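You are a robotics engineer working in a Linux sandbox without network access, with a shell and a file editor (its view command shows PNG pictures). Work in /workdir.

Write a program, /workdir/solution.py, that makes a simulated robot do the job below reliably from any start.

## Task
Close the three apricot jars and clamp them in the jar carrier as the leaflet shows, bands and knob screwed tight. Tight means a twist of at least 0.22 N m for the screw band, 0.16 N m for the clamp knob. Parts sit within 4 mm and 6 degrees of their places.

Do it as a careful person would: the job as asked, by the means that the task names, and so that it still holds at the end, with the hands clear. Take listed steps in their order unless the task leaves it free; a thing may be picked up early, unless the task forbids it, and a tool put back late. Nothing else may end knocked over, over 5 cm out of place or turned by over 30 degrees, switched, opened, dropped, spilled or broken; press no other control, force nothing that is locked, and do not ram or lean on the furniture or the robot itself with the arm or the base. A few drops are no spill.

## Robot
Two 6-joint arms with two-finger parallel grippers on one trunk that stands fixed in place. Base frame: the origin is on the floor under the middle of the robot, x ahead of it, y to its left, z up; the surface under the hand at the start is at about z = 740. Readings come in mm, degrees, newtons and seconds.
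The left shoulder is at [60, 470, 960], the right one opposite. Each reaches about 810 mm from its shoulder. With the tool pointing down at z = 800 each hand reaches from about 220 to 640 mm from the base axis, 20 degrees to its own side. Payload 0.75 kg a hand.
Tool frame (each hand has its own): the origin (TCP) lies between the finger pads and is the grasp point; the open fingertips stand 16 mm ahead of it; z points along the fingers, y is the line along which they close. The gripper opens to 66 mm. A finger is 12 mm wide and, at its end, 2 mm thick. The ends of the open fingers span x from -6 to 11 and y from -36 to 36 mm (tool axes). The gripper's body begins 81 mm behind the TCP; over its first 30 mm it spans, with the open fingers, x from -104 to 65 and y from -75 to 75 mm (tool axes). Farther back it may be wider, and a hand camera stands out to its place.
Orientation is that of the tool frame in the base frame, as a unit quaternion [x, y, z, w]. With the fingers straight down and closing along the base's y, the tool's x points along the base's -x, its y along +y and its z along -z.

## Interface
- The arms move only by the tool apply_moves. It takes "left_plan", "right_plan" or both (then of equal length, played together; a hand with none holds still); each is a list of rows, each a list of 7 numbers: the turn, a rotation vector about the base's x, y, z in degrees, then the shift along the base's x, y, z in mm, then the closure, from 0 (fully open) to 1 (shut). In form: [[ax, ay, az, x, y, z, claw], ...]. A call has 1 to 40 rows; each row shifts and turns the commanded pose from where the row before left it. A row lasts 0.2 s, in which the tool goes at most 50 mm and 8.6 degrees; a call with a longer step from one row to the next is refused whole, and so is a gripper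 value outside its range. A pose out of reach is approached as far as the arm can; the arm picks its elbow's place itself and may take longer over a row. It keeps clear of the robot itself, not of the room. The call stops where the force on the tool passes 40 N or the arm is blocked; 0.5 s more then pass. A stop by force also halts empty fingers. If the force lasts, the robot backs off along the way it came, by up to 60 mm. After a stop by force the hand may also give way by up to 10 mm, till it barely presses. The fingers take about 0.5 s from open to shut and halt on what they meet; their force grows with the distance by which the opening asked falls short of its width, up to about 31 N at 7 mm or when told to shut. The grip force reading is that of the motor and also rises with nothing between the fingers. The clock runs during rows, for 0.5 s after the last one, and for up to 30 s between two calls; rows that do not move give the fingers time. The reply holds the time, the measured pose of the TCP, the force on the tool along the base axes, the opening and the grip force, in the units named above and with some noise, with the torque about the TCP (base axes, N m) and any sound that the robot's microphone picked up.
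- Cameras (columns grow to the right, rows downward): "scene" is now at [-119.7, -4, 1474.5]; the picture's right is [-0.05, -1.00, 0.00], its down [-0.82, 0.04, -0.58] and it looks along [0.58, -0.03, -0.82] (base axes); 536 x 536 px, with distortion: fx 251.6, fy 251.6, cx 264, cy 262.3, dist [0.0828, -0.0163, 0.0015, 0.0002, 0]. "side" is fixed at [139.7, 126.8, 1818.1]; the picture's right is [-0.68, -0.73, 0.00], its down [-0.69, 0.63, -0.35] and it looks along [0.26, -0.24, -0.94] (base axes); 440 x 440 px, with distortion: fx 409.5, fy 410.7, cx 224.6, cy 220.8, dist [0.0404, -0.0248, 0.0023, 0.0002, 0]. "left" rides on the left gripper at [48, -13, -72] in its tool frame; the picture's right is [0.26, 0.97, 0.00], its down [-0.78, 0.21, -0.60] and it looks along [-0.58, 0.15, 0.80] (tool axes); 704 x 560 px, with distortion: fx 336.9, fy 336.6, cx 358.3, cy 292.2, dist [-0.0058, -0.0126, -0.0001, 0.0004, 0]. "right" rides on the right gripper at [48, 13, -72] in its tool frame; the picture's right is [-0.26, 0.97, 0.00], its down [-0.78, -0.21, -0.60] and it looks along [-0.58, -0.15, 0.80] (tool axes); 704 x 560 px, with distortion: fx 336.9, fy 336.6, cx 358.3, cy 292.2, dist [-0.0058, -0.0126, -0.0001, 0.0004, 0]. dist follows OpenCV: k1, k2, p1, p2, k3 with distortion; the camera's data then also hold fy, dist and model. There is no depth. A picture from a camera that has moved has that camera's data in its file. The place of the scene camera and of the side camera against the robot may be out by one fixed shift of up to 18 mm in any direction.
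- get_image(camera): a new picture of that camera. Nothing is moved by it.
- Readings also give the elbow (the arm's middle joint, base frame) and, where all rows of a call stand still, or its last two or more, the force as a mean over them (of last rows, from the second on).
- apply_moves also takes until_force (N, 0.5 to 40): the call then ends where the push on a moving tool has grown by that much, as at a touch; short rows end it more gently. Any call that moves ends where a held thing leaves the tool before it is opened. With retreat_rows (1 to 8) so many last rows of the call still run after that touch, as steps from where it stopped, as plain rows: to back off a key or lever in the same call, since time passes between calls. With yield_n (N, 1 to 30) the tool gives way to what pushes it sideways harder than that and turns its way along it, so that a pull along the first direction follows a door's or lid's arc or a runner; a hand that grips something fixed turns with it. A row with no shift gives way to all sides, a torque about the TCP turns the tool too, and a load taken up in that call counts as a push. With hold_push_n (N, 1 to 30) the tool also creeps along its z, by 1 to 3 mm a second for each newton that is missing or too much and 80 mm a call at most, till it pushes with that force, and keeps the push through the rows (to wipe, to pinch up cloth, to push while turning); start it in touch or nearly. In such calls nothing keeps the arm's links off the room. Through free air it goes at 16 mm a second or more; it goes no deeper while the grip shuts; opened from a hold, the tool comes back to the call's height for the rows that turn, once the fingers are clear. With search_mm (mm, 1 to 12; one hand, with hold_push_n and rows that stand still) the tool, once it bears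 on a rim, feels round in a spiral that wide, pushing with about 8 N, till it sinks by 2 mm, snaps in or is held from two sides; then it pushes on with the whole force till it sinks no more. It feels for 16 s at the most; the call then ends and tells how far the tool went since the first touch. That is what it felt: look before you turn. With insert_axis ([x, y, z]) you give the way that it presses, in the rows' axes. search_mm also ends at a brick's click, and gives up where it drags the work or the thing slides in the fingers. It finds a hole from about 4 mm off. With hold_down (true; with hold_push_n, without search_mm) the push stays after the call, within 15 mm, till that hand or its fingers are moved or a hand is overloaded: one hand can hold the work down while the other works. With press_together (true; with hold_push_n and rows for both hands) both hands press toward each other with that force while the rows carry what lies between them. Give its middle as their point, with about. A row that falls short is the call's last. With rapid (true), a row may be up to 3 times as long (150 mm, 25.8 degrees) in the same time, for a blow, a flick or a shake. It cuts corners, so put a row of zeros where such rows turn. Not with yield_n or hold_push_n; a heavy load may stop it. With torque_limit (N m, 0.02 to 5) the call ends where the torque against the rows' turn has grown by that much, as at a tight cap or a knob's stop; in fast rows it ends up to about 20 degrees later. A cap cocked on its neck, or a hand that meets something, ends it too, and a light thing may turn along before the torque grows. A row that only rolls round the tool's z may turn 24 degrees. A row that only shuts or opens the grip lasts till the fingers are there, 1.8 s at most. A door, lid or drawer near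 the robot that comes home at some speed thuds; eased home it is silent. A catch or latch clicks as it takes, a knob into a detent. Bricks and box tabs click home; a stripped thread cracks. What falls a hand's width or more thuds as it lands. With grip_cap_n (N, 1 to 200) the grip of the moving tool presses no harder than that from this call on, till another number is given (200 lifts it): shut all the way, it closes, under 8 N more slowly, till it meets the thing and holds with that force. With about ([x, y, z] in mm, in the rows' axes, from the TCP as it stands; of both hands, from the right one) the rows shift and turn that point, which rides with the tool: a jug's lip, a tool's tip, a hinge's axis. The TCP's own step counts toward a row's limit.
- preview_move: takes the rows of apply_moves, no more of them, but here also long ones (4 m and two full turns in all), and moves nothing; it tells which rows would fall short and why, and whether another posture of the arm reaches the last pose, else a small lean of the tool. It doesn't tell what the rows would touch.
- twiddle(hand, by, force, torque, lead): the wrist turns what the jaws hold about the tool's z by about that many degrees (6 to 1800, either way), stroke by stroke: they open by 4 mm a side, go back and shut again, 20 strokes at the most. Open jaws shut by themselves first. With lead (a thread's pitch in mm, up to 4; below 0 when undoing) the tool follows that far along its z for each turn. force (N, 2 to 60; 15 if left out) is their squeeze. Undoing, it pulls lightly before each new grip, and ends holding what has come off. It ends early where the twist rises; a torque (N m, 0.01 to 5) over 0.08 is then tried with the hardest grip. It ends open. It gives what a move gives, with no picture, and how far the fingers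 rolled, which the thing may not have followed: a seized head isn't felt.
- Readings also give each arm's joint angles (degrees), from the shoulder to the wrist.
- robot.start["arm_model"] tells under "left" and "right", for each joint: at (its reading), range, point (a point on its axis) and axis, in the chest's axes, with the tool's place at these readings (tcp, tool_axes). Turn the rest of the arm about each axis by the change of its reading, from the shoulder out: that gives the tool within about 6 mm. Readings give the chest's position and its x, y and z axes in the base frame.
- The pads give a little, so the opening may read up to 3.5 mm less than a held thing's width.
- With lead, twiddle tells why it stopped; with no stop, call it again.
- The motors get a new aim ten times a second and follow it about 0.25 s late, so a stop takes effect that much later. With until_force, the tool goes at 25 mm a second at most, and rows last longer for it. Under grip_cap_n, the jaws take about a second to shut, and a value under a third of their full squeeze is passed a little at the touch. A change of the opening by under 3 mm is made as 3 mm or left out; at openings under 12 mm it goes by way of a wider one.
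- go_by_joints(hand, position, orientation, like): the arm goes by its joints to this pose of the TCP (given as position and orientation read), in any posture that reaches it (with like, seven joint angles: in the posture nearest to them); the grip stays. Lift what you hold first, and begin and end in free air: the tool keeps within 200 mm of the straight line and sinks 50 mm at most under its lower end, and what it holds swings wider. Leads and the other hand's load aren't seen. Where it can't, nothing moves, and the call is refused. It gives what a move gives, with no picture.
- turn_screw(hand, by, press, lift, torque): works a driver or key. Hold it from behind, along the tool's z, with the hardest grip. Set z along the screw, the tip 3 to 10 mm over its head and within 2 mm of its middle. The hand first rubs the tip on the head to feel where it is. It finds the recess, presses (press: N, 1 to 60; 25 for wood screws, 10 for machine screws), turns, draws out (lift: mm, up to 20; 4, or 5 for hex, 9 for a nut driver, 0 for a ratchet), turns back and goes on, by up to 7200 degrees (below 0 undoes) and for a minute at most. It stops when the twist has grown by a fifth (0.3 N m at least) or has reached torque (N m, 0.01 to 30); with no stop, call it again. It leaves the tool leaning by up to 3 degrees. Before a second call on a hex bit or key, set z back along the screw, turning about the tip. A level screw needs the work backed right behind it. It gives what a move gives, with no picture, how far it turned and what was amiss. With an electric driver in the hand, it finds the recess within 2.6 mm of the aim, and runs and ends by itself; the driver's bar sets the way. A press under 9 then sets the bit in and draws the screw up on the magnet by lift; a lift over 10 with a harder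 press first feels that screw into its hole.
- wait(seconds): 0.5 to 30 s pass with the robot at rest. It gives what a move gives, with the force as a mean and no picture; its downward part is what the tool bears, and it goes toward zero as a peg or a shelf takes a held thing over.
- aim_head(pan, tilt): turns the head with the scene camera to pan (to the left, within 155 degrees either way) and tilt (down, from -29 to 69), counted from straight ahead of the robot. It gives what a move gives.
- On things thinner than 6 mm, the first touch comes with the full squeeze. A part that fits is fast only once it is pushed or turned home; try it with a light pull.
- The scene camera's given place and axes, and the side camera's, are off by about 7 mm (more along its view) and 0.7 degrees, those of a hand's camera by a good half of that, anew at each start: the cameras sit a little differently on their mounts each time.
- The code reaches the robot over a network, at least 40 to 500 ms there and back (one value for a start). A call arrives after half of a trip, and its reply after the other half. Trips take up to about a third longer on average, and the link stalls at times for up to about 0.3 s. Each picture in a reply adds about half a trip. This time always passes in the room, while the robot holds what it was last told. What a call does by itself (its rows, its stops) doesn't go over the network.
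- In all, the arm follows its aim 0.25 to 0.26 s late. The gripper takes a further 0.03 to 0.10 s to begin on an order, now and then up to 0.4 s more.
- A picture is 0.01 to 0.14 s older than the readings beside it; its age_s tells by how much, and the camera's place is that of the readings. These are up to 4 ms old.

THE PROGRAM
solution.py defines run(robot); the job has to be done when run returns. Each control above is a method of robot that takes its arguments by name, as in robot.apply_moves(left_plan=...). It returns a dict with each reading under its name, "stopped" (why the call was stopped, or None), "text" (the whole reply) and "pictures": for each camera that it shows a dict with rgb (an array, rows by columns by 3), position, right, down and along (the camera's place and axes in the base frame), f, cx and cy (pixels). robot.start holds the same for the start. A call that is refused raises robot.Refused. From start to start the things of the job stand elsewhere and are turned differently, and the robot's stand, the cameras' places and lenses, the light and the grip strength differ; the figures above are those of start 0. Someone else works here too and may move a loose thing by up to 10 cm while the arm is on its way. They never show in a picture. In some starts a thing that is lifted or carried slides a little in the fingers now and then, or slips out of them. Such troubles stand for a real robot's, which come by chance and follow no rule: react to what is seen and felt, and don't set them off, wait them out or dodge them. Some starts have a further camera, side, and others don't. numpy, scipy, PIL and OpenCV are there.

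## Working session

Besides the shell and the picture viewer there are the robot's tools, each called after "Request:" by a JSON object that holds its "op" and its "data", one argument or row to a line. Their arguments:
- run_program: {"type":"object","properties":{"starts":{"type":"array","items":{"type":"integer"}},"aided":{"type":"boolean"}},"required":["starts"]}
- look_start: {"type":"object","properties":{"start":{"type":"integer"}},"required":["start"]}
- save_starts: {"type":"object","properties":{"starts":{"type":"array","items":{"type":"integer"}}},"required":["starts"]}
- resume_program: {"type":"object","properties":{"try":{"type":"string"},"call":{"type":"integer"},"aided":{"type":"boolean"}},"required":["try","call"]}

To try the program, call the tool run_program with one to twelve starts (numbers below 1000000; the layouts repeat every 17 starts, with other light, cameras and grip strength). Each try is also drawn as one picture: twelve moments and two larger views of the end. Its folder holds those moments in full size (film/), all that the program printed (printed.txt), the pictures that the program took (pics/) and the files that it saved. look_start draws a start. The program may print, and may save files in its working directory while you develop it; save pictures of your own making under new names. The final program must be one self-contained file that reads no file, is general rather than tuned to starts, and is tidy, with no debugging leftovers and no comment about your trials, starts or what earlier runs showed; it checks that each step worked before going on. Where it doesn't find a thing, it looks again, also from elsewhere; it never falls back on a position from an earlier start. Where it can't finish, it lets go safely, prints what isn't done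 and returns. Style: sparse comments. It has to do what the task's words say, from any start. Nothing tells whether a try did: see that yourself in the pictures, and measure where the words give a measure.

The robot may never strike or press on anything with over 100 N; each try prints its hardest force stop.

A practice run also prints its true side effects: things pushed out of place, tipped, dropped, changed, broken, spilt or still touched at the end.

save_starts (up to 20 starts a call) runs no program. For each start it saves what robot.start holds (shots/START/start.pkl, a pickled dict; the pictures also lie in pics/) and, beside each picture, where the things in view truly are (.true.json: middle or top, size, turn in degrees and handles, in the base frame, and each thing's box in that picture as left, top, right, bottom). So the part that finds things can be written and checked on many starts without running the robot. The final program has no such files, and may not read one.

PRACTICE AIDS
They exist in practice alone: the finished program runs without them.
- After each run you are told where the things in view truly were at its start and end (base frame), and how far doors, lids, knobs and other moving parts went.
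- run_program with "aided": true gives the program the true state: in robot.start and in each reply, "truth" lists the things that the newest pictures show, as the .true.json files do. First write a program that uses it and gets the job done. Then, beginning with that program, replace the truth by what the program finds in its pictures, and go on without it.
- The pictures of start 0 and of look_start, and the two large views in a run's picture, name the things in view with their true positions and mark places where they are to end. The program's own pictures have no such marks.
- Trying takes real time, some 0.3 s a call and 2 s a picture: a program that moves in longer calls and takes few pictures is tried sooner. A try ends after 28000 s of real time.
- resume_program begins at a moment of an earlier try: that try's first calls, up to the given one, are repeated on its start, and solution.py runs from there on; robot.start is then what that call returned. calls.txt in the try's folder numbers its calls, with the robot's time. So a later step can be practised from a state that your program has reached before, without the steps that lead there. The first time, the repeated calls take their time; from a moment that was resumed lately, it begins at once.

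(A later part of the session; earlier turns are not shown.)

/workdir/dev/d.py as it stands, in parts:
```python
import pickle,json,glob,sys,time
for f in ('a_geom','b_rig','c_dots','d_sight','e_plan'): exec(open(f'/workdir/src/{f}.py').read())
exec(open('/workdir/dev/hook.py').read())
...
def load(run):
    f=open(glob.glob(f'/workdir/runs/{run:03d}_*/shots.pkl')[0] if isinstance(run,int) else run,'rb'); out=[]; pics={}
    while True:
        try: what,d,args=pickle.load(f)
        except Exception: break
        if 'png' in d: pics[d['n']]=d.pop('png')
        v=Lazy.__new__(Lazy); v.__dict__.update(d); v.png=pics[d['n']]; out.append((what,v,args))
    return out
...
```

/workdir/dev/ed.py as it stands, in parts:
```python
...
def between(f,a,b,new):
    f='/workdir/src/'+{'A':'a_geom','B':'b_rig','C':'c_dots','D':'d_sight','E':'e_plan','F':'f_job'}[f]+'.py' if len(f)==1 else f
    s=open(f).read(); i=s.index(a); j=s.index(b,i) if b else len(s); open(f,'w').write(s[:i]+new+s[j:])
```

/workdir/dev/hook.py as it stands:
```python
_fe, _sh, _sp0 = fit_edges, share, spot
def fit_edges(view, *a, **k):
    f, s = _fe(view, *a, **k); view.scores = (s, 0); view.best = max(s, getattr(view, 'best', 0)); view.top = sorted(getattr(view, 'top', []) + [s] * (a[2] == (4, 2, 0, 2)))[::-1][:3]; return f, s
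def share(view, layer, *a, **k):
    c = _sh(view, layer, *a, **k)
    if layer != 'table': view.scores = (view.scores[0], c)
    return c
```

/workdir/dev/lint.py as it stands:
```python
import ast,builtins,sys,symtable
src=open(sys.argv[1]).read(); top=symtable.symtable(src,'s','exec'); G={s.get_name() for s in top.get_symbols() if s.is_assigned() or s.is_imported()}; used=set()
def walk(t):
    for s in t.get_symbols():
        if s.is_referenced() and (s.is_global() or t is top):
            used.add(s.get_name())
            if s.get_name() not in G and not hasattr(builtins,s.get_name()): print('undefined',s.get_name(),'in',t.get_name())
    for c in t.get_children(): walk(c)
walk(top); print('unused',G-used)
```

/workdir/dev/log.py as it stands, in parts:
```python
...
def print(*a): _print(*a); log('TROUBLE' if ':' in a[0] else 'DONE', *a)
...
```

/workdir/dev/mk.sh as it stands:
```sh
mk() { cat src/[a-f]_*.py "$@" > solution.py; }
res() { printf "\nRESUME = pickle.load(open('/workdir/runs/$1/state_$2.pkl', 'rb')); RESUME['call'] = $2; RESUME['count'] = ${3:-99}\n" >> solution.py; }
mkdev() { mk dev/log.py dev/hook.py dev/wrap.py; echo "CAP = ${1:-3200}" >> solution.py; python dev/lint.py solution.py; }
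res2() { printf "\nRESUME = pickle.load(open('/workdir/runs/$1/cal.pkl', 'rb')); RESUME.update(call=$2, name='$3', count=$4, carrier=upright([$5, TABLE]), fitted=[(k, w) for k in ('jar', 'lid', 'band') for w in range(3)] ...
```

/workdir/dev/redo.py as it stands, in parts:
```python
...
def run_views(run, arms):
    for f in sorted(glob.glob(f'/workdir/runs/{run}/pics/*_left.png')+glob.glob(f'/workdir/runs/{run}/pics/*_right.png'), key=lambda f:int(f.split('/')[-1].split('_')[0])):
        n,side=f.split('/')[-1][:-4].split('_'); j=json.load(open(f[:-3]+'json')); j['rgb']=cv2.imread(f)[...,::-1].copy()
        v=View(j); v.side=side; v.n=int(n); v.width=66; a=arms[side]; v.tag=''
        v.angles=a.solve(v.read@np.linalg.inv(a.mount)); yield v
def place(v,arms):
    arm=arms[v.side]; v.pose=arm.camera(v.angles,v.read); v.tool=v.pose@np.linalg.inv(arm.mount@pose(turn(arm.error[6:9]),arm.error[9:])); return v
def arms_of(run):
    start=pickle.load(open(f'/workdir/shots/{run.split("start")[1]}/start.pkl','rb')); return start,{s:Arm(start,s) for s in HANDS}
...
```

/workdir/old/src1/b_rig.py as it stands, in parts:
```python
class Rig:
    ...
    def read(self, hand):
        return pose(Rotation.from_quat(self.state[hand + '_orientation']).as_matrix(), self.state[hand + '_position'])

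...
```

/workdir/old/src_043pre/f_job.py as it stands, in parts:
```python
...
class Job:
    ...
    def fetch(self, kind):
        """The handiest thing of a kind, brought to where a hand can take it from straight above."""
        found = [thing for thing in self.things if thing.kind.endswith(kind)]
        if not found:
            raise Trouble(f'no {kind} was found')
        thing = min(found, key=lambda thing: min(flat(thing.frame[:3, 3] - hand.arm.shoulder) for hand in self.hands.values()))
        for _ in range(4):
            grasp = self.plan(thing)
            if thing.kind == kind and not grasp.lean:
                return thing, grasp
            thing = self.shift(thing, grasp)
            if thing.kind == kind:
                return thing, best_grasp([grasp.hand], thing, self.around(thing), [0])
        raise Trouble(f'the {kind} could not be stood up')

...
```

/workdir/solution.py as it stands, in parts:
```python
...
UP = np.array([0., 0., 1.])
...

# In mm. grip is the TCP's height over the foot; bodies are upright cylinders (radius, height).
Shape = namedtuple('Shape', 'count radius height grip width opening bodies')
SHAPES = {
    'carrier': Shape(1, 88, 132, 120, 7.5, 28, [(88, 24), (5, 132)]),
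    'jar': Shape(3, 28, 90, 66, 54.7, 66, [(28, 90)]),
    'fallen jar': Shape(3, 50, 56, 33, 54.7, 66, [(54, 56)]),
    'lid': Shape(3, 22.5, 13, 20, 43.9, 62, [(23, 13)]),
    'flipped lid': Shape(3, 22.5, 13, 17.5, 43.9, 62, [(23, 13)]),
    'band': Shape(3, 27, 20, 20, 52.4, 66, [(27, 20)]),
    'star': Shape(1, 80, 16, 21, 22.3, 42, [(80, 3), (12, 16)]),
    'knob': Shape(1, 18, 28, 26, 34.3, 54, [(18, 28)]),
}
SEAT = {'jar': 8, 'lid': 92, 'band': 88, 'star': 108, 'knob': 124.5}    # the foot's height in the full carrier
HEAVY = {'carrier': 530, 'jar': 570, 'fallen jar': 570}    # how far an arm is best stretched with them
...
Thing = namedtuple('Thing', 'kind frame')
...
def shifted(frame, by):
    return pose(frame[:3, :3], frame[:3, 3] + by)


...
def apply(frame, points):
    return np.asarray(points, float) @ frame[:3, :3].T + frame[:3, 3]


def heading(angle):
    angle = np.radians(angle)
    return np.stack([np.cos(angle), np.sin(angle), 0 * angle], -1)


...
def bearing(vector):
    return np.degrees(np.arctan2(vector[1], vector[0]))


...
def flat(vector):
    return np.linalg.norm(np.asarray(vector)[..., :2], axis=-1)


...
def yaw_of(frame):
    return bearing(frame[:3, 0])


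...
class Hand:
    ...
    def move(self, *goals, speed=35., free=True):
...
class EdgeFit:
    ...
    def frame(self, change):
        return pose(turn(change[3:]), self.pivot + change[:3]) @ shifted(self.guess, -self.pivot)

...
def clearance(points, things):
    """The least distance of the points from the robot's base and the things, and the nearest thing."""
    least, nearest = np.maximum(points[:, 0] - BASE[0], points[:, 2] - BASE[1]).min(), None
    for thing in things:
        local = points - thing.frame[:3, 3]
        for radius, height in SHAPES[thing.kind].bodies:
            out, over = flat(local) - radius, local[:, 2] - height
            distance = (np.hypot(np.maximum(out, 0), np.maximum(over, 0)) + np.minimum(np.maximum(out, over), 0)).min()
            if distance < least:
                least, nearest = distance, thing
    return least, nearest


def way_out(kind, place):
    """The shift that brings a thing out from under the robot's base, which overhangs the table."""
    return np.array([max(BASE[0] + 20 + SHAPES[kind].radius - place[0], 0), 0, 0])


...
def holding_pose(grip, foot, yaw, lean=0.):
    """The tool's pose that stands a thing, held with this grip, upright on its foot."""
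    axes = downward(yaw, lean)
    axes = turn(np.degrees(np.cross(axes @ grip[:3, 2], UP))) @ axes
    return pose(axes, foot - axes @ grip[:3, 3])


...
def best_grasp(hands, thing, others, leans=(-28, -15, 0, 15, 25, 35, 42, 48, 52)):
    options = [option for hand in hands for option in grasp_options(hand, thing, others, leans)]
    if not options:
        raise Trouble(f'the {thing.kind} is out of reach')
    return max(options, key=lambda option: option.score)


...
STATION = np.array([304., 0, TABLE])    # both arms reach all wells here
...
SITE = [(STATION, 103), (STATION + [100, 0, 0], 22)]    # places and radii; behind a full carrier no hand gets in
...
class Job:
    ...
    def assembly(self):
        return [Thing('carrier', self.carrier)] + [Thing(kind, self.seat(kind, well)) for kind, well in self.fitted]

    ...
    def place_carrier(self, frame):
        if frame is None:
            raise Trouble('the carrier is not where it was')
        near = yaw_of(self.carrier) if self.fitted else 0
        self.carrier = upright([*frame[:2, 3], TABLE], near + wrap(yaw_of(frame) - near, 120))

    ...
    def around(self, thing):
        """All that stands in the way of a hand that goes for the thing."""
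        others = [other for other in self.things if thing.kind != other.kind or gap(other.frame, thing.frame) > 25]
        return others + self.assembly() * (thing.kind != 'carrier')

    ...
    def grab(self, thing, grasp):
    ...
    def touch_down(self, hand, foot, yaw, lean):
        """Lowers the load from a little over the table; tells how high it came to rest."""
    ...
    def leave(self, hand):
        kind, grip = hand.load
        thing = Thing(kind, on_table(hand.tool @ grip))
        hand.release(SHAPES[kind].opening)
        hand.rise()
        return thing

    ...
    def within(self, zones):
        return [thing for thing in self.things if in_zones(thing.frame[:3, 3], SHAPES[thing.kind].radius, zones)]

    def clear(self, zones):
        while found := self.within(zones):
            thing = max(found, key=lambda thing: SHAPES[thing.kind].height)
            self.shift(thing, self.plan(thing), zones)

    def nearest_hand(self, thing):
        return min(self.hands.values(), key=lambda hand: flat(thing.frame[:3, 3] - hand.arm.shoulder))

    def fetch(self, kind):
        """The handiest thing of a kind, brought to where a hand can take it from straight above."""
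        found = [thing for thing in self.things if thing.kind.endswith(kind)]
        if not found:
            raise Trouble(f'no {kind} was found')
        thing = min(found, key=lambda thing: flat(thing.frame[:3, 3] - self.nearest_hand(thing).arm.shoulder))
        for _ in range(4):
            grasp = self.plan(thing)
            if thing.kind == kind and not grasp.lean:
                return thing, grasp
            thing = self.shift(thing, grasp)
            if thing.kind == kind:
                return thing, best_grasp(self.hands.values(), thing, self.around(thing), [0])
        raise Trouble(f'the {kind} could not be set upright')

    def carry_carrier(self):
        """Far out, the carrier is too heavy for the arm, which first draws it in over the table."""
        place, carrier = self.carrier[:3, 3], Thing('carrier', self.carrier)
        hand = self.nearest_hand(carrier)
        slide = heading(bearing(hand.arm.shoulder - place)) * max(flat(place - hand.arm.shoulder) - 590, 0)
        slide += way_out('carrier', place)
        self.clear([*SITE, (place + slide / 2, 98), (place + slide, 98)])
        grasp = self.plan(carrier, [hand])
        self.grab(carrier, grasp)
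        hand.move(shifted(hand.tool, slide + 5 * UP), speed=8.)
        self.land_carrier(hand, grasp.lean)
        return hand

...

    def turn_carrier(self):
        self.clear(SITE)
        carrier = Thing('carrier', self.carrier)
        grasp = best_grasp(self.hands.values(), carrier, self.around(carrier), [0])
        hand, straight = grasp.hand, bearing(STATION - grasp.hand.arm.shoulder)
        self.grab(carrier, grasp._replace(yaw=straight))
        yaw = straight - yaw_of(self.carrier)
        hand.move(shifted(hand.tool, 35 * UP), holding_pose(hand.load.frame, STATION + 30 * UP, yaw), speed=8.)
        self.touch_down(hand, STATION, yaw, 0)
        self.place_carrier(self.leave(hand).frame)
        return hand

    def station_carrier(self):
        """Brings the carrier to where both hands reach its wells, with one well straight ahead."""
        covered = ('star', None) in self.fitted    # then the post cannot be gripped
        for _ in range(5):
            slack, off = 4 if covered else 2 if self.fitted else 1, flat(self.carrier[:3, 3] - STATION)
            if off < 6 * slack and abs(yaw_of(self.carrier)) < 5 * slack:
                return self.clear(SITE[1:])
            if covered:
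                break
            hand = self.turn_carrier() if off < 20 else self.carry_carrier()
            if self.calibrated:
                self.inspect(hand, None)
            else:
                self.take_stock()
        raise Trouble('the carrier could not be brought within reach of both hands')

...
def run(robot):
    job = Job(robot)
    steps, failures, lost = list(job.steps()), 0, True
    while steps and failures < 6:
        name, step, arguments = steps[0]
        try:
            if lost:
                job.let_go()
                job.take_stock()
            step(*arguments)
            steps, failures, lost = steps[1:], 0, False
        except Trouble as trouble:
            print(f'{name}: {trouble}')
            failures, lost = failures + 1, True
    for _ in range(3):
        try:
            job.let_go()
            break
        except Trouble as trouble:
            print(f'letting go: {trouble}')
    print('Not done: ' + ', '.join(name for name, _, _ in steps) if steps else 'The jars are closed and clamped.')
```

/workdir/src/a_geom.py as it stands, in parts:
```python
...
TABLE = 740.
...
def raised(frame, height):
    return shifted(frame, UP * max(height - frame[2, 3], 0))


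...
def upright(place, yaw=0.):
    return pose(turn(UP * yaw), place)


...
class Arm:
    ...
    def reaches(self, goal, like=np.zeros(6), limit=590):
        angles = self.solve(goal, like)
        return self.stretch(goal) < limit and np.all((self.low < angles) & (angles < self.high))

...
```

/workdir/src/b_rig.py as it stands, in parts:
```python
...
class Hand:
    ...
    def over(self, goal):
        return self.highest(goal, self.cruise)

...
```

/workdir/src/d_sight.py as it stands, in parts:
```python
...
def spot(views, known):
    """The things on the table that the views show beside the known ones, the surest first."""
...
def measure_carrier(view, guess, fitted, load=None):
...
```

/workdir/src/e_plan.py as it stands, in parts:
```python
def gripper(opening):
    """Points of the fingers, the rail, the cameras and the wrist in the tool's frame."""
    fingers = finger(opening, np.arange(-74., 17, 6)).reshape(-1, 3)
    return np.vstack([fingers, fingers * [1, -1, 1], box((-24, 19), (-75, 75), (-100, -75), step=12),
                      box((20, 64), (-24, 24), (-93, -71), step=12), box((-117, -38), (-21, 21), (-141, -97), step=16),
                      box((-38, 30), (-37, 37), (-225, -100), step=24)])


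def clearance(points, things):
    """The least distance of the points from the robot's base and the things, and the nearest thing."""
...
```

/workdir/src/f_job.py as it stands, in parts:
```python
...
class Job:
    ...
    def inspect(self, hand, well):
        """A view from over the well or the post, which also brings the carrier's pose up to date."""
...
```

```bash
cd /workdir; ls runs | sed 's/_start.*//' | uniq -c | tr '\n' ' '; echo; grep -H "left the tool" runs/*/printed.txt | sed 's/the \(left\|right\) arm was stopped//; s/: the held thing left the tool//' | cut -c1-140; echo; cat runs/0[456]*/printed.txt | grep -v "left the tool" | sed 's/[0-9]//g' | sort | uniq -c | sort -rn | cut -c1-150 | head -50
```

```text
      1 002       3 003       1 004       1 005       1 006       1 007       1 008       1 009       1 010       2 011       2 012       1 013       1 014       1 015       1 016       1 017       1 018       1 019       1 020       1 021       1 022       1 023       1 024       1 025       1 026       1 027       1 028       1 029       1 030       1 031       1 032       1 033       1 034       6 035       3 036       2 037       1 038       1 039       2 040      12 041      12 042      12 043       1 044       1 045      12 046       1 047      12 048      12 049      12 050      12 051       6 052      12 053       1 054      12 055      12 056       1 057       1 058       1 059      12 060      12 061       1 063       1 064      12 065      12 066 
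runs/020_start2/printed.txt:<run_path>.Trouble: : stopped in row 3 (right hand); the commanded pose is now the measured one
runs/029_start2/printed.txt:<run_path>.Trouble: : stopped in row 3 (right hand); the commanded pose is now the measured one
runs/032_start2/printed.txt:setting on lid 3: : stopped in row 8 (right hand); the commanded pose is now the measured one
runs/032_start2/printed.txt:setting on lid 3: : stopped in row 5 (right hand); the commanded pose is now the measured one
runs/032_start2/printed.txt:tightening band 2: : stopped in row 4 (left hand); the commanded pose is now the measured one
runs/032_start2/printed.txt:tightening band 2: : stopped in row 4 (left hand); the commanded pose is now the measured one
runs/041_start12/printed.txt:setting up the carrier:  in row 10 (right hand)
runs/041_start12/printed.txt:setting on the star:  in row 7 (left hand)
runs/041_start7/printed.txt:setting on jar 2:  in row 7 (left hand)
runs/041_start7/printed.txt:setting on jar 2:  in row 7 (left hand)
runs/042_start4/printed.txt:setting on lid 1:  in row 7 (right hand)
runs/042_start7/printed.txt:setting up the carrier:  in row 8 (left hand)
runs/042_start7/printed.txt:setting on jar 3:  in row 8 (right hand)
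runs/043_start20/printed.txt:setting up the carrier:  in row 6 (right hand)
runs/043_start20/printed.txt:setting on lid 1:  in row 5 (right hand)
runs/043_start20/printed.txt:setting on the star:  in row 6 (left hand)
runs/043_start26/printed.txt:setting on jar 2:  in row 5 (left hand)
runs/043_start29/printed.txt:setting on the star:  in row 9 (left hand)
runs/043_start4/printed.txt:setting on jar 2:  in row 4 (left hand)
runs/043_start7/printed.txt:setting on the star:  in row 5 (left hand)
runs/046_start19/printed.txt:setting on jar 1:  in row 8 (left hand)
runs/046_start25/printed.txt:setting on jar 2:  in row 7 (left hand)
runs/046_start25/printed.txt:setting on lid 2:  in row 8 (right hand)
runs/046_start4/printed.txt:setting up the carrier:  in row 7 (right hand)
runs/046_start4/printed.txt:setting on the star:  in row 10 (left hand)
runs/048_start2/printed.txt:prepare:  in row 8 (left hand)
runs/049_start34/printed.txt:setting on lid 2:  in row 7 (right hand)
runs/049_start39/printed.txt:setting up the carrier:  in row 2 (right hand)
runs/050_start45/printed.txt:setting on the star:  in row 12 (left hand)
runs/050_start49/printed.txt:setting up the carrier:  in row 10 (left hand)
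runs/050_start49/printed.txt:setting on lid 3:  in row 5 (right hand)
runs/051_start2201/printed.txt:setting up the carrier:  in row 16 (left hand)
runs/053_start64/printed.txt:setting on the star:  in row 6 (left hand)
runs/053_start64/printed.txt:setting on the star:  in row 9 (left hand)
runs/053_start65/printed.txt:setting on jar 1:  in row 12 (left hand)
runs/053_start65/printed.txt:setting on jar 1:  in row 12 (left hand)
runs/053_start65/printed.txt:setting on jar 1:  in row 12 (left hand)
runs/053_start65/printed.txt:setting on jar 1:  in row 12 (left hand)
runs/053_start65/printed.txt:setting on jar 1:  in row 12 (left hand)
runs/053_start67/printed.txt:setting on the star:  in row 5 (left hand)
runs/055_start78/printed.txt:setting on jar 3:  in row 8 (left hand)
runs/056_start81/printed.txt:setting on the star:  in row 6 (left hand)
runs/056_start81/printed.txt:setting on the star:  in row 6 (left hand)
runs/056_start83/printed.txt:setting on jar 2:  in row 7 (left hand)
runs/056_start87/printed.txt:setting on jar 3:  in row 5 (left hand)
runs/056_start90/printed.txt:setting on jar 3:  in row 6 (left hand)
runs/060_start100/printed.txt:setting on the star:  in row 14 (left hand)
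runs/060_start94/printed.txt:setting up the carrier:  in row 11 (right hand)
runs/060_start94/printed.txt:setting on jar 1:  in row 10 (left hand)
runs/060_start94/printed.txt:setting on jar 2:  in row 7 (left hand)
runs/060_start99/printed.txt:setting on the star:  in row 10 (left hand)
runs/061_start106/printed.txt:setting up the carrier:  in row 6 (left hand)
runs/061_start107/printed.txt:setting on lid 2:  in row 7 (right hand)
runs/061_start109/printed.txt:setting on lid 1:  in row 9 (right hand)
runs/061_start109/printed.txt:setting on lid 3:  in row 12 (right hand)
runs/065_start120/printed.txt:setting on jar 2:  in row 7 (left hand)
runs/065_start120/printed.txt:setting on lid 2:  in row 12 (right hand)
runs/066_start131/printed.txt:setting on jar 3:  in row 7 (left hand)

    157 The jars are closed and clamped.
     18 setting on jar : the jar is not where it was
     18 setting on band : no band was found
     16 tightening band : the band is not in its place
     15 setting up the carrier: the carrier is not where it was
     14 setting on jar : the carrier is not where it was
     13 setting on lid : the lid is not held as it should be
      8 setting up the carrier: the fingers missed the carrier
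      6 setting on lid : the lid is not where it was
      5 setting up the carrier: the jar is not where it was
      5 setting on the star: no star was found
      5 setting on the knob: the left arm was stopped in row  (left hand): the force on the tool passed its limit at  N (the readings are from after t
      5 setting on the knob: the knob is out of reach
      5 setting on jar : there is no room around the fallen jar
      4 up  [., -., .] [-., ., -.] [-., -., .] . [., ., ., ., ., ., -.] None
      4 tightening the knob: the right hand does not get to its place
      4 tightening the knob: the left arm was stopped in row  (left hand): the force on the tool passed its limit at  N (the readings are from after t
      4 setting up the carrier: something is under the carrier
      4 setting on the star: the star is not held as it should be
      4 setting on lid : there is no room around the lid
      4 setting on band : a lid is not on its jar
      4 Not done: setting up the carrier, setting on jar , setting on jar , setting on jar , setting on lid , setting on lid , setting on lid , settin
      3 up  [., ., .] [-., ., -.] [-., -., .] . [., ., ., ., ., ., -.] None
      3 setting up the carrier: the carrier moved while it was measured
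      3 setting on lid : the right hand does not get to its place
      3 setting on jar : the fallen jar is out of reach
      3 setting on jar : the fallen jar is not where it was
      3 setting on band : the right hand does not get to its place
      3 setting on band : the band does not sit in its place
      3 letting go: the star is not held as it should be
      3 letting go: the left arm was stopped in row  (left hand): the force on the tool passed its limit at  N (the readings are from after the stop)
      3 letting go: something is under the jar
      3 letting go: something is under the carrier
      3 down  [., -., .] [., -., -.] [., ., .] . [., ., ., ., ., ., -.] None
      3 Not done: setting on band , tightening band , tightening band , tightening band , setting on the star, setting on the knob, tightening the kno
      3  [.   . .] . . [ .  . -.] (' jar', , , , ) (' lid', , , , ) ('band', , , , )
      2 up [.   . .] . [ .  . -.] [([., ., .], )]
      2 tightening the knob: the right arm was stopped in row  (right hand): the force on the tool passed its limit at  N (the readings are from after
      2 tightening band : the right hand does not get to its place
      2 setting on jar : the right hand does not get to its place
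      2 setting on jar : the jar is not held as it should be
      2 setting on jar : something is under the jar
      2 prepare: the carrier is not where it was
      2 held [.   . .] . . [. . -.] (' jar', , , , ) (' lid', , , , ) ('band', , , , )
      2 down - [., -., .] [., -., -.] [., ., .] . [., ., ., ., ., ., -.] None
      2 Not done: setting on the star, setting on the knob, tightening the knob
      2 Not done: setting on the knob, tightening the knob
      2 Not done: setting on lid , setting on lid , setting on band , setting on band , setting on band , tightening band , tightening band , tighteni
      2 Not done: setting on jar , setting on lid , setting on lid , setting on lid , setting on band , setting on band , setting on band , tightening
      2 Not done: setting on jar , setting on jar , setting on lid , setting on lid , setting on lid , setting on band , setting on band , setting on 
```

```bash
cd /workdir; cat dev/ed.py; python - <<'EOF'
import re
def sub(f,a,b):
    p=f'/workdir/src/{f}.py'; s=open(p).read(); assert s.count(a)==1,(f,a,s.count(a)); open(p,'w').write(s.replace(a,b))
sub('a_geom',"""bodies are upright cylinders (radius, height).""","""bodies are upright cylinders (x, y, radius, height).""")
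sub('a_geom',"""    'carrier': Shape(1, 88, 132, 120, 7.5, 28, [(88, 24), (5, 132)]),
    'jar': Shape(3, 28, 90, 66, 54.7, 66, [(28, 90)]),
    'fallen jar': Shape(3, 50, 56, 33, 54.7, 66, [(54, 56)]),
    'lid': Shape(3, 22.5, 13, 20, 43.9, 62, [(23, 13)]),
    'flipped lid': Shape(3, 22.5, 13, 17.5, 43.9, 62, [(23, 13)]),
    'band': Shape(3, 27, 20, 20, 52.4, 66, [(27, 20)]),
    'star': Shape(1, 80, 16, 21, 22.3, 42, [(80, 3), (12, 16)]),
    'knob': Shape(1, 18, 28, 26, 34.3, 54, [(18, 28)]),
""","""    'carrier': Shape(1, 88, 132, 120, 7.5, 28,
                     [(0, 0, 88, 7), (0, 0, 5, 132), (52, 0, 34, 24), (-26, 45, 34, 24), (-26, -45, 34, 24)]),
    'jar': Shape(3, 28, 90, 66, 54.7, 66, [(0, 0, 28, 90)]),
    'fallen jar': Shape(3, 50, 56, 33, 54.7, 66, [(0, 0, 54, 56)]),
    'lid': Shape(3, 22.5, 13, 20, 43.9, 62, [(0, 0, 23, 13)]),
    'flipped lid': Shape(3, 22.5, 13, 17.5, 43.9, 62, [(0, 0, 23, 13)]),
    'band': Shape(3, 27, 20, 20, 52.4, 66, [(0, 0, 27, 20)]),
    'star': Shape(1, 80, 16, 21, 22.3, 42, [(0, 0, 80, 3), (0, 0, 12, 16)]),
    'knob': Shape(1, 18, 28, 26, 34.3, 54, [(0, 0, 18, 28)]),
""")
sub('e_plan',"""        local = points - thing.frame[:3, 3]
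        for radius, height in SHAPES[thing.kind].bodies:
""","""        for x, y, radius, height in SHAPES[thing.kind].bodies:
            local = points - apply(thing.frame, [x, y, 0])
""")
sub('f_job',"""    def nearest_hand(self, thing):
        return min(self.hands.values(), key=lambda hand: flat(thing.frame[:3, 3] - hand.arm.shoulder))
""","""    def nearest_hand(self, place):
        return min(self.hands.values(), key=lambda hand: flat(place - hand.arm.shoulder))
""")
sub('f_job',"""        thing = min(found, key=lambda thing: flat(thing.frame[:3, 3] - self.nearest_hand(thing).arm.shoulder))
""","""        thing = min(found, key=lambda thing: min(flat(thing.frame[:3, 3] - hand.arm.shoulder)
                                                 for hand in self.hands.values()))
""")
sub('f_job',"hand = self.nearest_hand(carrier)\n","hand = self.nearest_hand(place)\n")
sub('f_job',"""    def turn_carrier(self):
        self.clear(SITE)
        carrier = Thing('carrier', self.carrier)
        grasp = best_grasp(self.hands.values(), carrier, self.around(carrier), [0])
        hand, straight = grasp.hand, bearing(STATION - grasp.hand.arm.shoulder)
        self.grab(carrier, grasp._replace(yaw=straight))
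        yaw = straight - yaw_of(self.carrier)
        hand.move(shifted(hand.tool, 35 * UP), holding_pose(hand.load.frame, STATION + 30 * UP, yaw), speed=8.)
        self.touch_down(hand, STATION, yaw, 0)
        self.place_carrier(self.leave(hand).frame)
        return hand
""","""    def move_carrier(self, place):
        \"\"\"Lifts the carrier a little and sets it down nearby, with one well straight ahead.\"\"\"
        carrier, hand = Thing('carrier', self.carrier), self.nearest_hand((self.carrier[:3, 3] + place) / 2)
        straight = bearing(place - hand.arm.shoulder)
        self.grab(carrier, best_grasp([hand], carrier, self.around(carrier), [0])._replace(yaw=straight))
        yaw = straight - yaw_of(self.carrier)
        hand.move(shifted(hand.tool, 35 * UP), holding_pose(hand.load.frame, place + 30 * UP, yaw), speed=8.)
        self.touch_down(hand, place, yaw, 0)
        self.place_carrier(self.leave(hand).frame)
        return hand

    def is_crowded(self):
        \"\"\"Whether something lies too close to the carrier to be gripped.\"\"\"
        return any(best_grasp(self.hands.values(), thing, self.assembly()).room < 3 for thing in self.within(SITE[:1]))

    def draw_back_carrier(self):
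        def room(place):
            return min(flat(frame[:3, 3] - place) - SHAPES[kind].radius for kind, frame in self.things)

        places = STATION + 45 * heading(np.arange(0., 360, 15))
        self.move_carrier(max((place + way_out('carrier', place) for place in places), key=room))
""")
sub('f_job',"""            if off < 6 * slack and abs(yaw_of(self.carrier)) < 5 * slack:
                return self.clear(SITE[1:])
            if covered:
                break
            hand = self.turn_carrier() if off < 20 else self.carry_carrier()
""","""            if off < 6 * slack and abs(yaw_of(self.carrier)) < 5 * slack:
                if covered or not self.is_crowded():
                    return self.clear(SITE[1:])
                self.draw_back_carrier()
            elif covered:
                break
            if off < 20:
                self.clear(SITE)
            hand = self.move_carrier(STATION) if off < 20 else self.carry_carrier()
""")
EOF
. dev/mk.sh; mk; python dev/lint.py solution.py; grep -n "turn_carrier\|bodies" solution.py dev/*.py | cut -c1-140
```

```text
def sub(f,a,b,n=1):
    f='/workdir/src/'+{'A':'a_geom','B':'b_rig','C':'c_dots','D':'d_sight','E':'e_plan','F':'f_job'}[f]+'.py' if len(f)==1 else f
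    s=open(f).read(); assert s.count(a)>=1,(f,a); open(f,'w').write(s.replace(a,b) if n==0 else s.replace(a,b,n))
def between(f,a,b,new):
    f='/workdir/src/'+{'A':'a_geom','B':'b_rig','C':'c_dots','D':'d_sight','E':'e_plan','F':'f_job'}[f]+'.py' if len(f)==1 else f
    s=open(f).read(); i=s.index(a); j=s.index(b,i) if b else len(s); open(f,'w').write(s[:i]+new+s[j:])
unused {'_', 'run'}
solution.py:20:# In mm. grip is the TCP's height over the foot; bodies are upright cylinders (x, y, radius, height).
solution.py:21:Shape = namedtuple('Shape', 'count radius height grip width opening bodies')
solution.py:979:        for x, y, radius, height in SHAPES[thing.kind].bodies:
dev/x24.py:6:        if d['side']!=side or d['unsure'] or d['stopped'] or d['names'][-1] not in('move','nudge') or d['names'][-2] in ('lower
dev/y1.py:10:    SHAPES['carrier']=SHAPES['carrier']._replace(bodies=[(88,6 if exact else 24),(5,132)])
```

```bash
cd /workdir; python - <<'EOF'
exec(open('dev/ed.py').read())
between('F',"            if off < 6 * slack and abs(yaw_of","            if self.calibrated:\n                self.inspect(hand, None)","""            placed = off < 6 * slack and abs(yaw_of(self.carrier)) < 5 * slack
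            if placed and (covered or not self.is_crowded()):
                return self.clear(SITE[1:])
            if covered:
                break
            if off < 20:
                if self.is_crowded():
                    self.draw_back_carrier()
                self.clear(SITE)
                hand = self.move_carrier(STATION)
            else:
                hand = self.carry_carrier()
""")
EOF
cat > dev/y2.py <<'EOF'
exec(open('/workdir/dev/d.py').read())
exec(open('/workdir/src/f_job.py').read())
start=pickle.load(open('/workdir/shots/131/start.pkl','rb'))
class R: pass
r=R(); r.start=start
job=Job(r)
cases=pickle.load(open('/workdir/tmp/cases.pkl','rb'))
def moved(place):
    hand=job.nearest_hand((job.carrier[:3,3]+place)/2); c=Thing('carrier',job.carrier)
    g=best_grasp([hand],c,job.around(c),[0])._replace(yaw=bearing(place-hand.arm.shoulder))
    ok=hand.arm.reaches(g.over(c)) and hand.arm.reaches(raised(g.over(Thing('carrier',upright(place))),TABLE+160))
    room=clearance(apply(g.over(c),gripper(28)),job.around(c))[0]
    if not ok or room<3: print('carrier grasp',ok,room)
    job.carrier=upright(place)
job.move_carrier=moved
def trial(kind,f,fitted):
    job.carrier=upright(STATION); job.fitted=fitted; t=Thing(kind,f); job.things=[t]
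    try:
        a=best_grasp(job.hands.values(),t,job.around(t)).room
        cr=job.is_crowded()
        if cr: job.draw_back_carrier()
        return a,cr,best_grasp(job.hands.values(),t,job.around(t)).room
    except Trouble as e: print(e); return -99,0,-99
R=np.array([trial('fallen jar',f,[('jar',w) for w in range(n)]) for f,n in cases]); print('fallen',(R[:,0]>0).mean(),R[:,1].mean(),(R[:,2]>0).mean(),(R[:,2]>3).mean())
for (f,n),x in zip(cases,R):
    if x[2]<3: print(f[:2,3],round(yaw_of(f)),n,x)
full=[(k,w) for k in('jar','lid') for w in range(3)]
for kind in('jar','lid','flipped lid','band','star','knob'):
    for g in (0,14):
        R=np.array([trial(kind,upright(STATION+(88+g+SHAPES[kind].radius)*heading(a)),full[:2] if kind=='jar' else full) for a in np.arange(-120.,121,10)])
        print(kind,g,(R[:,0]>0).mean(),R[:,1].mean(),(R[:,2]>0).mean(),(R[:,2]>3).mean())
EOF
time python dev/y2.py
```

```text
fallen 0.825 0.25833333333333336 0.9833333333333333 0.975
[448.2  -9.3] -24 1 [2.8 1.  2.9]
[221.3 115.2] -80 1 [-11.6   1.  -11.6]
[446.2  -2.8] 1 1 [-8.   1.  -4.5]
jar 0 1.0 0.0 1.0 1.0
jar 14 1.0 0.0 1.0 1.0
lid 0 0.96 0.2 1.0 1.0
lid 14 0.96 0.12 1.0 1.0
flipped lid 0 0.88 0.2 1.0 1.0
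flipped lid 14 0.96 0.12 1.0 1.0
band 0 0.84 0.2 1.0 1.0
band 14 0.96 0.12 1.0 1.0
star 0 1.0 0.0 1.0 1.0
star 14 1.0 0.0 1.0 1.0
knob 0 0.88 0.2 1.0 0.92
knob 14 0.96 0.04 1.0 0.92
real	2m11.946s
user	2m10.901s
sys	0m0.122s
```

```bash
cd /workdir; python - <<'EOF'
exec(open('dev/ed.py').read())
sub('F',"for thing in self.within(SITE[:1]))","for thing in self.within(SITE))")
EOF
sed -i '/^R=np.array(\[trial(.fallen/,$d' dev/y2.py; cat >> dev/y2.py <<'EOF'
full=[(k,w) for k in('jar','lid','band') for w in range(3)]
for kind in sys.argv[1:]:
    for g in (16,25,40):
        for a in np.arange(0.,131,10):
            f=upright(STATION+(88+g+SHAPES[kind].radius)*heading(a))
            x=trial(kind,f,full)
            if min(x[0],x[2])<3: print(kind,g,a,np.array(x))
EOF
for k in lid band knob 'flipped lid'; do python dev/y2.py "$k" > "tmp/y2_$k.txt" & done; wait; cat tmp/y2_*.txt
```

```text
band 16 0.0 [-4.1  1.  18.8]
band 16 120.0 [-0.1  0.  -0.1]
band 16 130.0 [-3.8  0.  -3.8]
band 25 130.0 [2.8 0.  2.8]
band 40 130.0 [-5.5  0.  -5.5]
flipped lid 16 0.0 [-5.9  1.  17.3]
flipped lid 16 120.0 [2.1 0.  2.1]
flipped lid 16 130.0 [-6.4  0.  -6.4]
flipped lid 25 0.0 [ 1.2  1.  20.6]
flipped lid 25 130.0 [-0.7  0.  -0.7]
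flipped lid 40 130.0 [-2.6  0.  -2.6]
knob 16 0.0 [-6.1  1.  17.2]
knob 16 130.0 [-1.2  0.  -1.2]
knob 25 0.0 [ 1.   1.  19.6]
knob 25 130.0 [-1.  0. -1.]
knob 40 130.0 [1.1 0.  1.1]
lid 16 0.0 [-5.9  1.  17.3]
lid 16 120.0 [2.1 0.  2.1]
lid 16 130.0 [-7.  0. -7.]
lid 25 0.0 [ 1.2  1.  20.6]
lid 25 130.0 [-0.7  0.  -0.7]
lid 40 130.0 [-2.6  0.  -2.6]
```

```bash
cd /workdir; python - <<'EOF'
exec(open('dev/ed.py').read())
between('F',"    def is_crowded(self):","    def draw_back_carrier",'''    def hemmed_in(self):
        """The things that lie too close to the carrier to be gripped."""
        return [thing for thing in self.within([(self.carrier[:3, 3], 130)])
                if best_grasp(self.hands.values(), thing, self.assembly()).room < 3]

''')
between('F',"            placed = off < 6","            if self.calibrated:\n                self.inspect(hand, None)","""            close = self.hemmed_in() if off < 20 and not covered else []
            if off < 6 * slack and abs(yaw_of(self.carrier)) < 5 * slack and not close:
                return self.clear(SITE[1:])
            if covered:
                break
            if off < 20:
                if close:
                    self.draw_back_carrier()
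                self.clear(SITE + [(thing.frame[:3, 3], 0) for thing in close])
                hand = self.move_carrier(STATION)
            else:
                hand = self.carry_carrier()
""")
EOF
sed -i 's/job.is_crowded()/bool(job.hemmed_in())/' dev/y2.py
for k in lid band knob 'flipped lid'; do python dev/y2.py "$k" > "tmp/y2_$k.txt" & done; wait; cat tmp/y2_*.txt; . dev/mk.sh; mk; python dev/lint.py solution.py; sed -n '/def move_carrier/,/# Putting/p' solution.py
```

```text
band 16 0.0 [-4.1  1.  18.8]
band 16 120.0 [-0.1  1.  19. ]
band 16 130.0 [-3.8  1.  10.6]
band 25 130.0 [2.8 1.  4.4]
band 40 130.0 [-5.5  1.  14.2]
flipped lid 16 0.0 [-5.9  1.  17.3]
flipped lid 16 120.0 [ 2.1  1.  14.7]
flipped lid 16 130.0 [-6.4  1.  13.9]
flipped lid 25 0.0 [ 1.2  1.  20.6]
flipped lid 25 130.0 [-0.7  1.   7.8]
flipped lid 40 130.0 [-2.6  1.  12.9]
knob 16 0.0 [-6.1  1.  17.2]
knob 16 130.0 [-1.2  1.  15.3]
knob 25 0.0 [ 1.   1.  19.6]
knob 25 130.0 [-1.   1.  11.3]
knob 40 130.0 [ 1.1  1.  13.7]
lid 16 0.0 [-5.9  1.  17.3]
lid 16 120.0 [ 2.1  1.  14.7]
lid 16 130.0 [-7.   1.  13.9]
lid 25 0.0 [ 1.2  1.  20.6]
lid 25 130.0 [-0.7  1.   7.8]
lid 40 130.0 [-2.6  1.  14.7]
unused {'run', '_'}
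    def move_carrier(self, place):
        """Lifts the carrier a little and sets it down nearby, with one well straight ahead."""
        carrier, hand = Thing('carrier', self.carrier), self.nearest_hand((self.carrier[:3, 3] + place) / 2)
        straight = bearing(place - hand.arm.shoulder)
        self.grab(carrier, best_grasp([hand], carrier, self.around(carrier), [0])._replace(yaw=straight))
        yaw = straight - yaw_of(self.carrier)
        hand.move(shifted(hand.tool, 35 * UP), holding_pose(hand.load.frame, place + 30 * UP, yaw), speed=8.)
        self.touch_down(hand, place, yaw, 0)
        self.place_carrier(self.leave(hand).frame)
        return hand

    def hemmed_in(self):
        """The things that lie too close to the carrier to be gripped."""
        return [thing for thing in self.within([(self.carrier[:3, 3], 130)])
                if best_grasp(self.hands.values(), thing, self.assembly()).room < 3]

    def draw_back_carrier(self):
        def room(place):
            return min(flat(frame[:3, 3] - place) - SHAPES[kind].radius for kind, frame in self.things)

        places = STATION + 45 * heading(np.arange(0., 360, 15))
        self.move_carrier(max((place + way_out('carrier', place) for place in places), key=room))

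    def station_carrier(self):
        """Brings the carrier to where both hands reach its wells, with one well straight ahead."""
        covered = ('star', None) in self.fitted    # then the post cannot be gripped
        for _ in range(5):
            slack, off = 4 if covered else 2 if self.fitted else 1, flat(self.carrier[:3, 3] - STATION)
            close = self.hemmed_in() if off < 20 and not covered else []
            if off < 6 * slack and abs(yaw_of(self.carrier)) < 5 * slack and not close:
                return self.clear(SITE[1:])
            if covered:
                break
            if off < 20:
                if close:
                    self.draw_back_carrier()
                self.clear(SITE + [(thing.frame[:3, 3], 0) for thing in close])
                hand = self.move_carrier(STATION)
            else:
                hand = self.carry_carrier()
            if self.calibrated:
                self.inspect(hand, None)
            else:
                self.take_stock()
        raise Trouble('the carrier could not be brought within reach of both hands')

    # Putting together
```

```bash
cd /workdir; cat dev/sends.py; cat > dev/y3.py <<'EOF'
import sys; sys.argv=['x']
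exec(open('/workdir/dev/redo.py').read().split("if __name__")[0])
run='066_start131'; start,arms=arms_of(run); cal=pickle.load(open(f'/workdir/runs/{run}/cal.pkl','rb'))
for s in arms: arms[s].error=cal['errors'][s]
for v in run_views(run,arms):
    if v.n in (349,351):
        place(v,arms); c=measure_carrier(v,upright([308,1,TABLE]),[('jar',0),('jar',1)]); print(v.n,None if c is None else (c[:3,3],yaw_of(c)))
        for t in spot([v],[Thing('carrier',upright([308,1,TABLE]))]): print(t.kind,t.frame[:3,3],yaw_of(t.frame))
EOF
python dev/y3.py
```

```text
SENDS = open('sends.pkl', 'wb')
_send3 = Hand.send
def _send4(self, commands, *a, **k):
    names = [f.name for f in traceback.extract_stack()[-6:-1] if not f.name.startswith('_')]
    d = dict(side=self.side, names=names, load=self.load and self.load.kind, a0=self.angles, c0=self.command, sag=self.sag.copy(), cs=np.array(commands), F0=self.reading('contact_force'), t0=self.link.state['time_s'], unsure=self.unsure, kink=self.arm.kink)
    try: _send3(self, commands, *a, **k)
    finally:
        d.update(a1=self.angles, c1=self.command, F=self.reading('contact_force'), M=self.reading('moment'), t1=self.link.state['time_s'], stopped=self.link.state['stopped'], w=self.width, p=self.tool[:3, 3], raw=self.reading('joint angles'))
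        pickle.dump(d, SENDS); SENDS.flush()
Hand.send = _send4
349 (array([305.4,  -1.3, 740. ]), np.float64(-0.09919304554743506))
band [ 464.8 -250.6  740. ] 4.77687311839991e-05
lid [ 508.2 -167.2  740. ] -3.613241805533854e-05
lid [ 359.7 -171.9  740. ] 1.0557610294082674e-06
fallen jar [376.6  92.5 740. ] -75.9239385805361
star [596.2 236.4 740. ] 72.33359702180955
351 (array([305.5,  -1.5, 740.3]), np.float64(-0.021185731344931864))
fallen jar [377.   92.2 740. ] -75.72333263970376
```

```bash
cd /workdir; . dev/mk.sh; mk dev/log.py dev/hook.py dev/wrap.py dev/sends.py; sed -i 's/failures < 6/failures < 2/; s/self.assembly()).room < 3\]/self.assembly()).room < (25 if thing.kind == "fallen jar" else 3)]/' solution.py; res2 066_start131 268 'setting on jar 3' 2 '305.5, -1.5' 2 ""; grep -n "25 if thing" solution.py; tail -2 solution.py
```

```text
1398:                if best_grasp(self.hands.values(), thing, self.assembly()).room < (25 if thing.kind == "fallen jar" else 3)]

RESUME = pickle.load(open('/workdir/runs/066_start131/cal.pkl', 'rb')); RESUME.update(call=268, name='setting on jar 3', count=2, carrier=upright([305.5, -1.5, TABLE]), fitted=[(k, w) for k in ('jar', 'lid', 'band') for w in range(3)][:2]); 
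```

Request:
{"op": "resume_program", "data": {
  "try": "066_start131",
  "call": 268
}}

```text
start 131: the program ran to its end; ended at 576 s after 67 calls; force stops 5, the hardest at 40 N; side effects: jc base is still touched; picture: runs/068_start131/film.png
truly, at the start (base frame, mm): jar carrier middle [454.0, -11.0, 806.0], turned -87.0 degrees; apricot jar middle [409.0, 164.0, 785.0], turned 122.0 degrees; sealing lid middle [425.0, -349.0, 746.0], turned 48.0 degrees; apricot jar middle [399.0, 316.0, 785.0], turned -79.0 degrees; sealing lid middle [512.0, -163.0, 746.0], turned 47.0 degrees; apricot jar middle [469.0, 400.0, 785.0], turned 171.0 degrees; sealing lid middle [364.0, -169.0, 746.0], turned -64.0 degrees; clamp star middle [581.0, 237.0, 748.0], turned 103.0 degrees; screw band middle [671.0, -348.0, 750.0], turned -25.0 degrees; screw band middle [469.0, -248.0, 750.0], turned -111.0 degrees; screw band middle [582.0, -321.0, 750.0], turned 153.0 degrees; clamp knob middle [587.0, -238.0, 754.0], turned -166.0 degrees
truly, at the end (base frame, mm): jar carrier middle [299.0, -14.0, 871.0], turned -90.0 degrees; apricot jar middle [378.0, 98.0, 768.0], turned -165.0 degrees; sealing lid middle [425.0, -349.0, 746.0], turned 48.0 degrees; apricot jar middle [350.0, -16.0, 854.0], turned -54.0 degrees; sealing lid middle [512.0, -163.0, 746.0], turned 47.0 degrees; apricot jar middle [272.0, 30.0, 854.0], turned 120.0 degrees; sealing lid middle [364.0, -169.0, 746.0], turned -64.0 degrees; clamp star middle [581.0, 237.0, 748.0], turned 103.0 degrees; screw band middle [671.0, -348.0, 750.0], turned -25.0 degrees; screw band middle [469.0, -248.0, 750.0], turned -111.0 degrees; screw band middle [582.0, -321.0, 750.0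], turned 153.0 degrees; clamp knob middle [587.0, -238.0, 754.0], turned -166.0 degrees
setting on jar 3: the right arm was stopped in row 8 (right hand): the force on the tool passed its limit at 40 N (the readings are from after the stop)
setting on jar 3: the right arm was stopped in row 5 (right hand): the force on the tool passed its limit at 40 N (the readings are from after the stop)
letting go: the right arm was stopped in row 3 (right hand): the force on the tool passed its limit at 40 N (the readings are from after the stop)
letting go: the right arm was stopped in row 3 (right hand): the force on the tool passed its limit at 40 N (the readings are from after the stop)
letting go: the right arm was stopped in row 3 (right hand): the force on the tool passed its limit at 40 N (the readings are from after the stop)
Not done: setting on jar 3, setting on lid 1
```

```bash
cd /workdir; cat runs/068_start131/out.txt | cut -c1-200; cat dev/x32.py
```

```text
518 #14 found [305.9  -0.7] 0 [[69.1 68.9 67.9]]
518 #14 stock l(508,-166) l(359,-171) s(595,236) k(581,-241) l(419,-351) b(464,-250) b(665,-352) b(576,-325) f(376,92)
518 #14 setting on jar 3 call 307
537 #16 c draw_back_carrier/move_carrier/grab [-0.  -0.1  0.2  0.1 -0.2 -0.1] 84
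550 #16 force 20 move_carrier/move/_send4/_send2 stopped in row 8 (right hand): the force on the tool passed its limit at 40 N (the reading
550 #16 TROUBLE setting on jar 3: the right arm was stopped in row 8 (right hand): the force on the tool passed its limit at 40 N (the readings are from after the stop)
558 #16 force 9 travel/move/_send4/_send2 stopped in row 5 (right hand): the force on the tool passed its limit at 40 N (the reading
558 #16 TROUBLE setting on jar 3: the right arm was stopped in row 5 (right hand): the force on the tool passed its limit at 40 N (the readings are from after the stop)
564 #16 force 26 travel/move/_send4/_send2 stopped in row 3 (right hand): the force on the tool passed its limit at 40 N (the reading
564 #16 TROUBLE letting go: the right arm was stopped in row 3 (right hand): the force on the tool passed its limit at 40 N (the readings are from after the stop)
569 #16 force 25 travel/move/_send4/_send2 stopped in row 3 (right hand): the force on the tool passed its limit at 40 N (the reading
569 #16 TROUBLE letting go: the right arm was stopped in row 3 (right hand): the force on the tool passed its limit at 40 N (the readings are from after the stop)
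576 #16 force 28 travel/move/_send4/_send2 stopped in row 3 (right hand): the force on the tool passed its limit at 40 N (the reading
576 #16 TROUBLE letting go: the right arm was stopped in row 3 (right hand): the force on the tool passed its limit at 40 N (the readings are from after the stop)
576 #16 TROUBLE Not done: setting on jar 3, setting on lid 1
576 #16 end cpu 14 MB 192
import sys; sys.path.insert(0,'dev')
from sd import *
r,t0,t1=sys.argv[1],float(sys.argv[2]),float(sys.argv[3])
np.set_printoptions(precision=1,floatmode='fixed')
for d in sends(r):
    if t0<=d['t1']<=t1: print('%.0f %s %-13s'%(d['t1'],d['side'][0],'/'.join(d['names'][-2:])[-13:]),d['p'],'F',d['F'].round().astype(int),'mv',(d['a1']-d['a0'])[:5],'lead',(d['c1']-d['a1'])[:5],'sag',d['sag'][:5],'STOP' if d['stopped'] else '')
```

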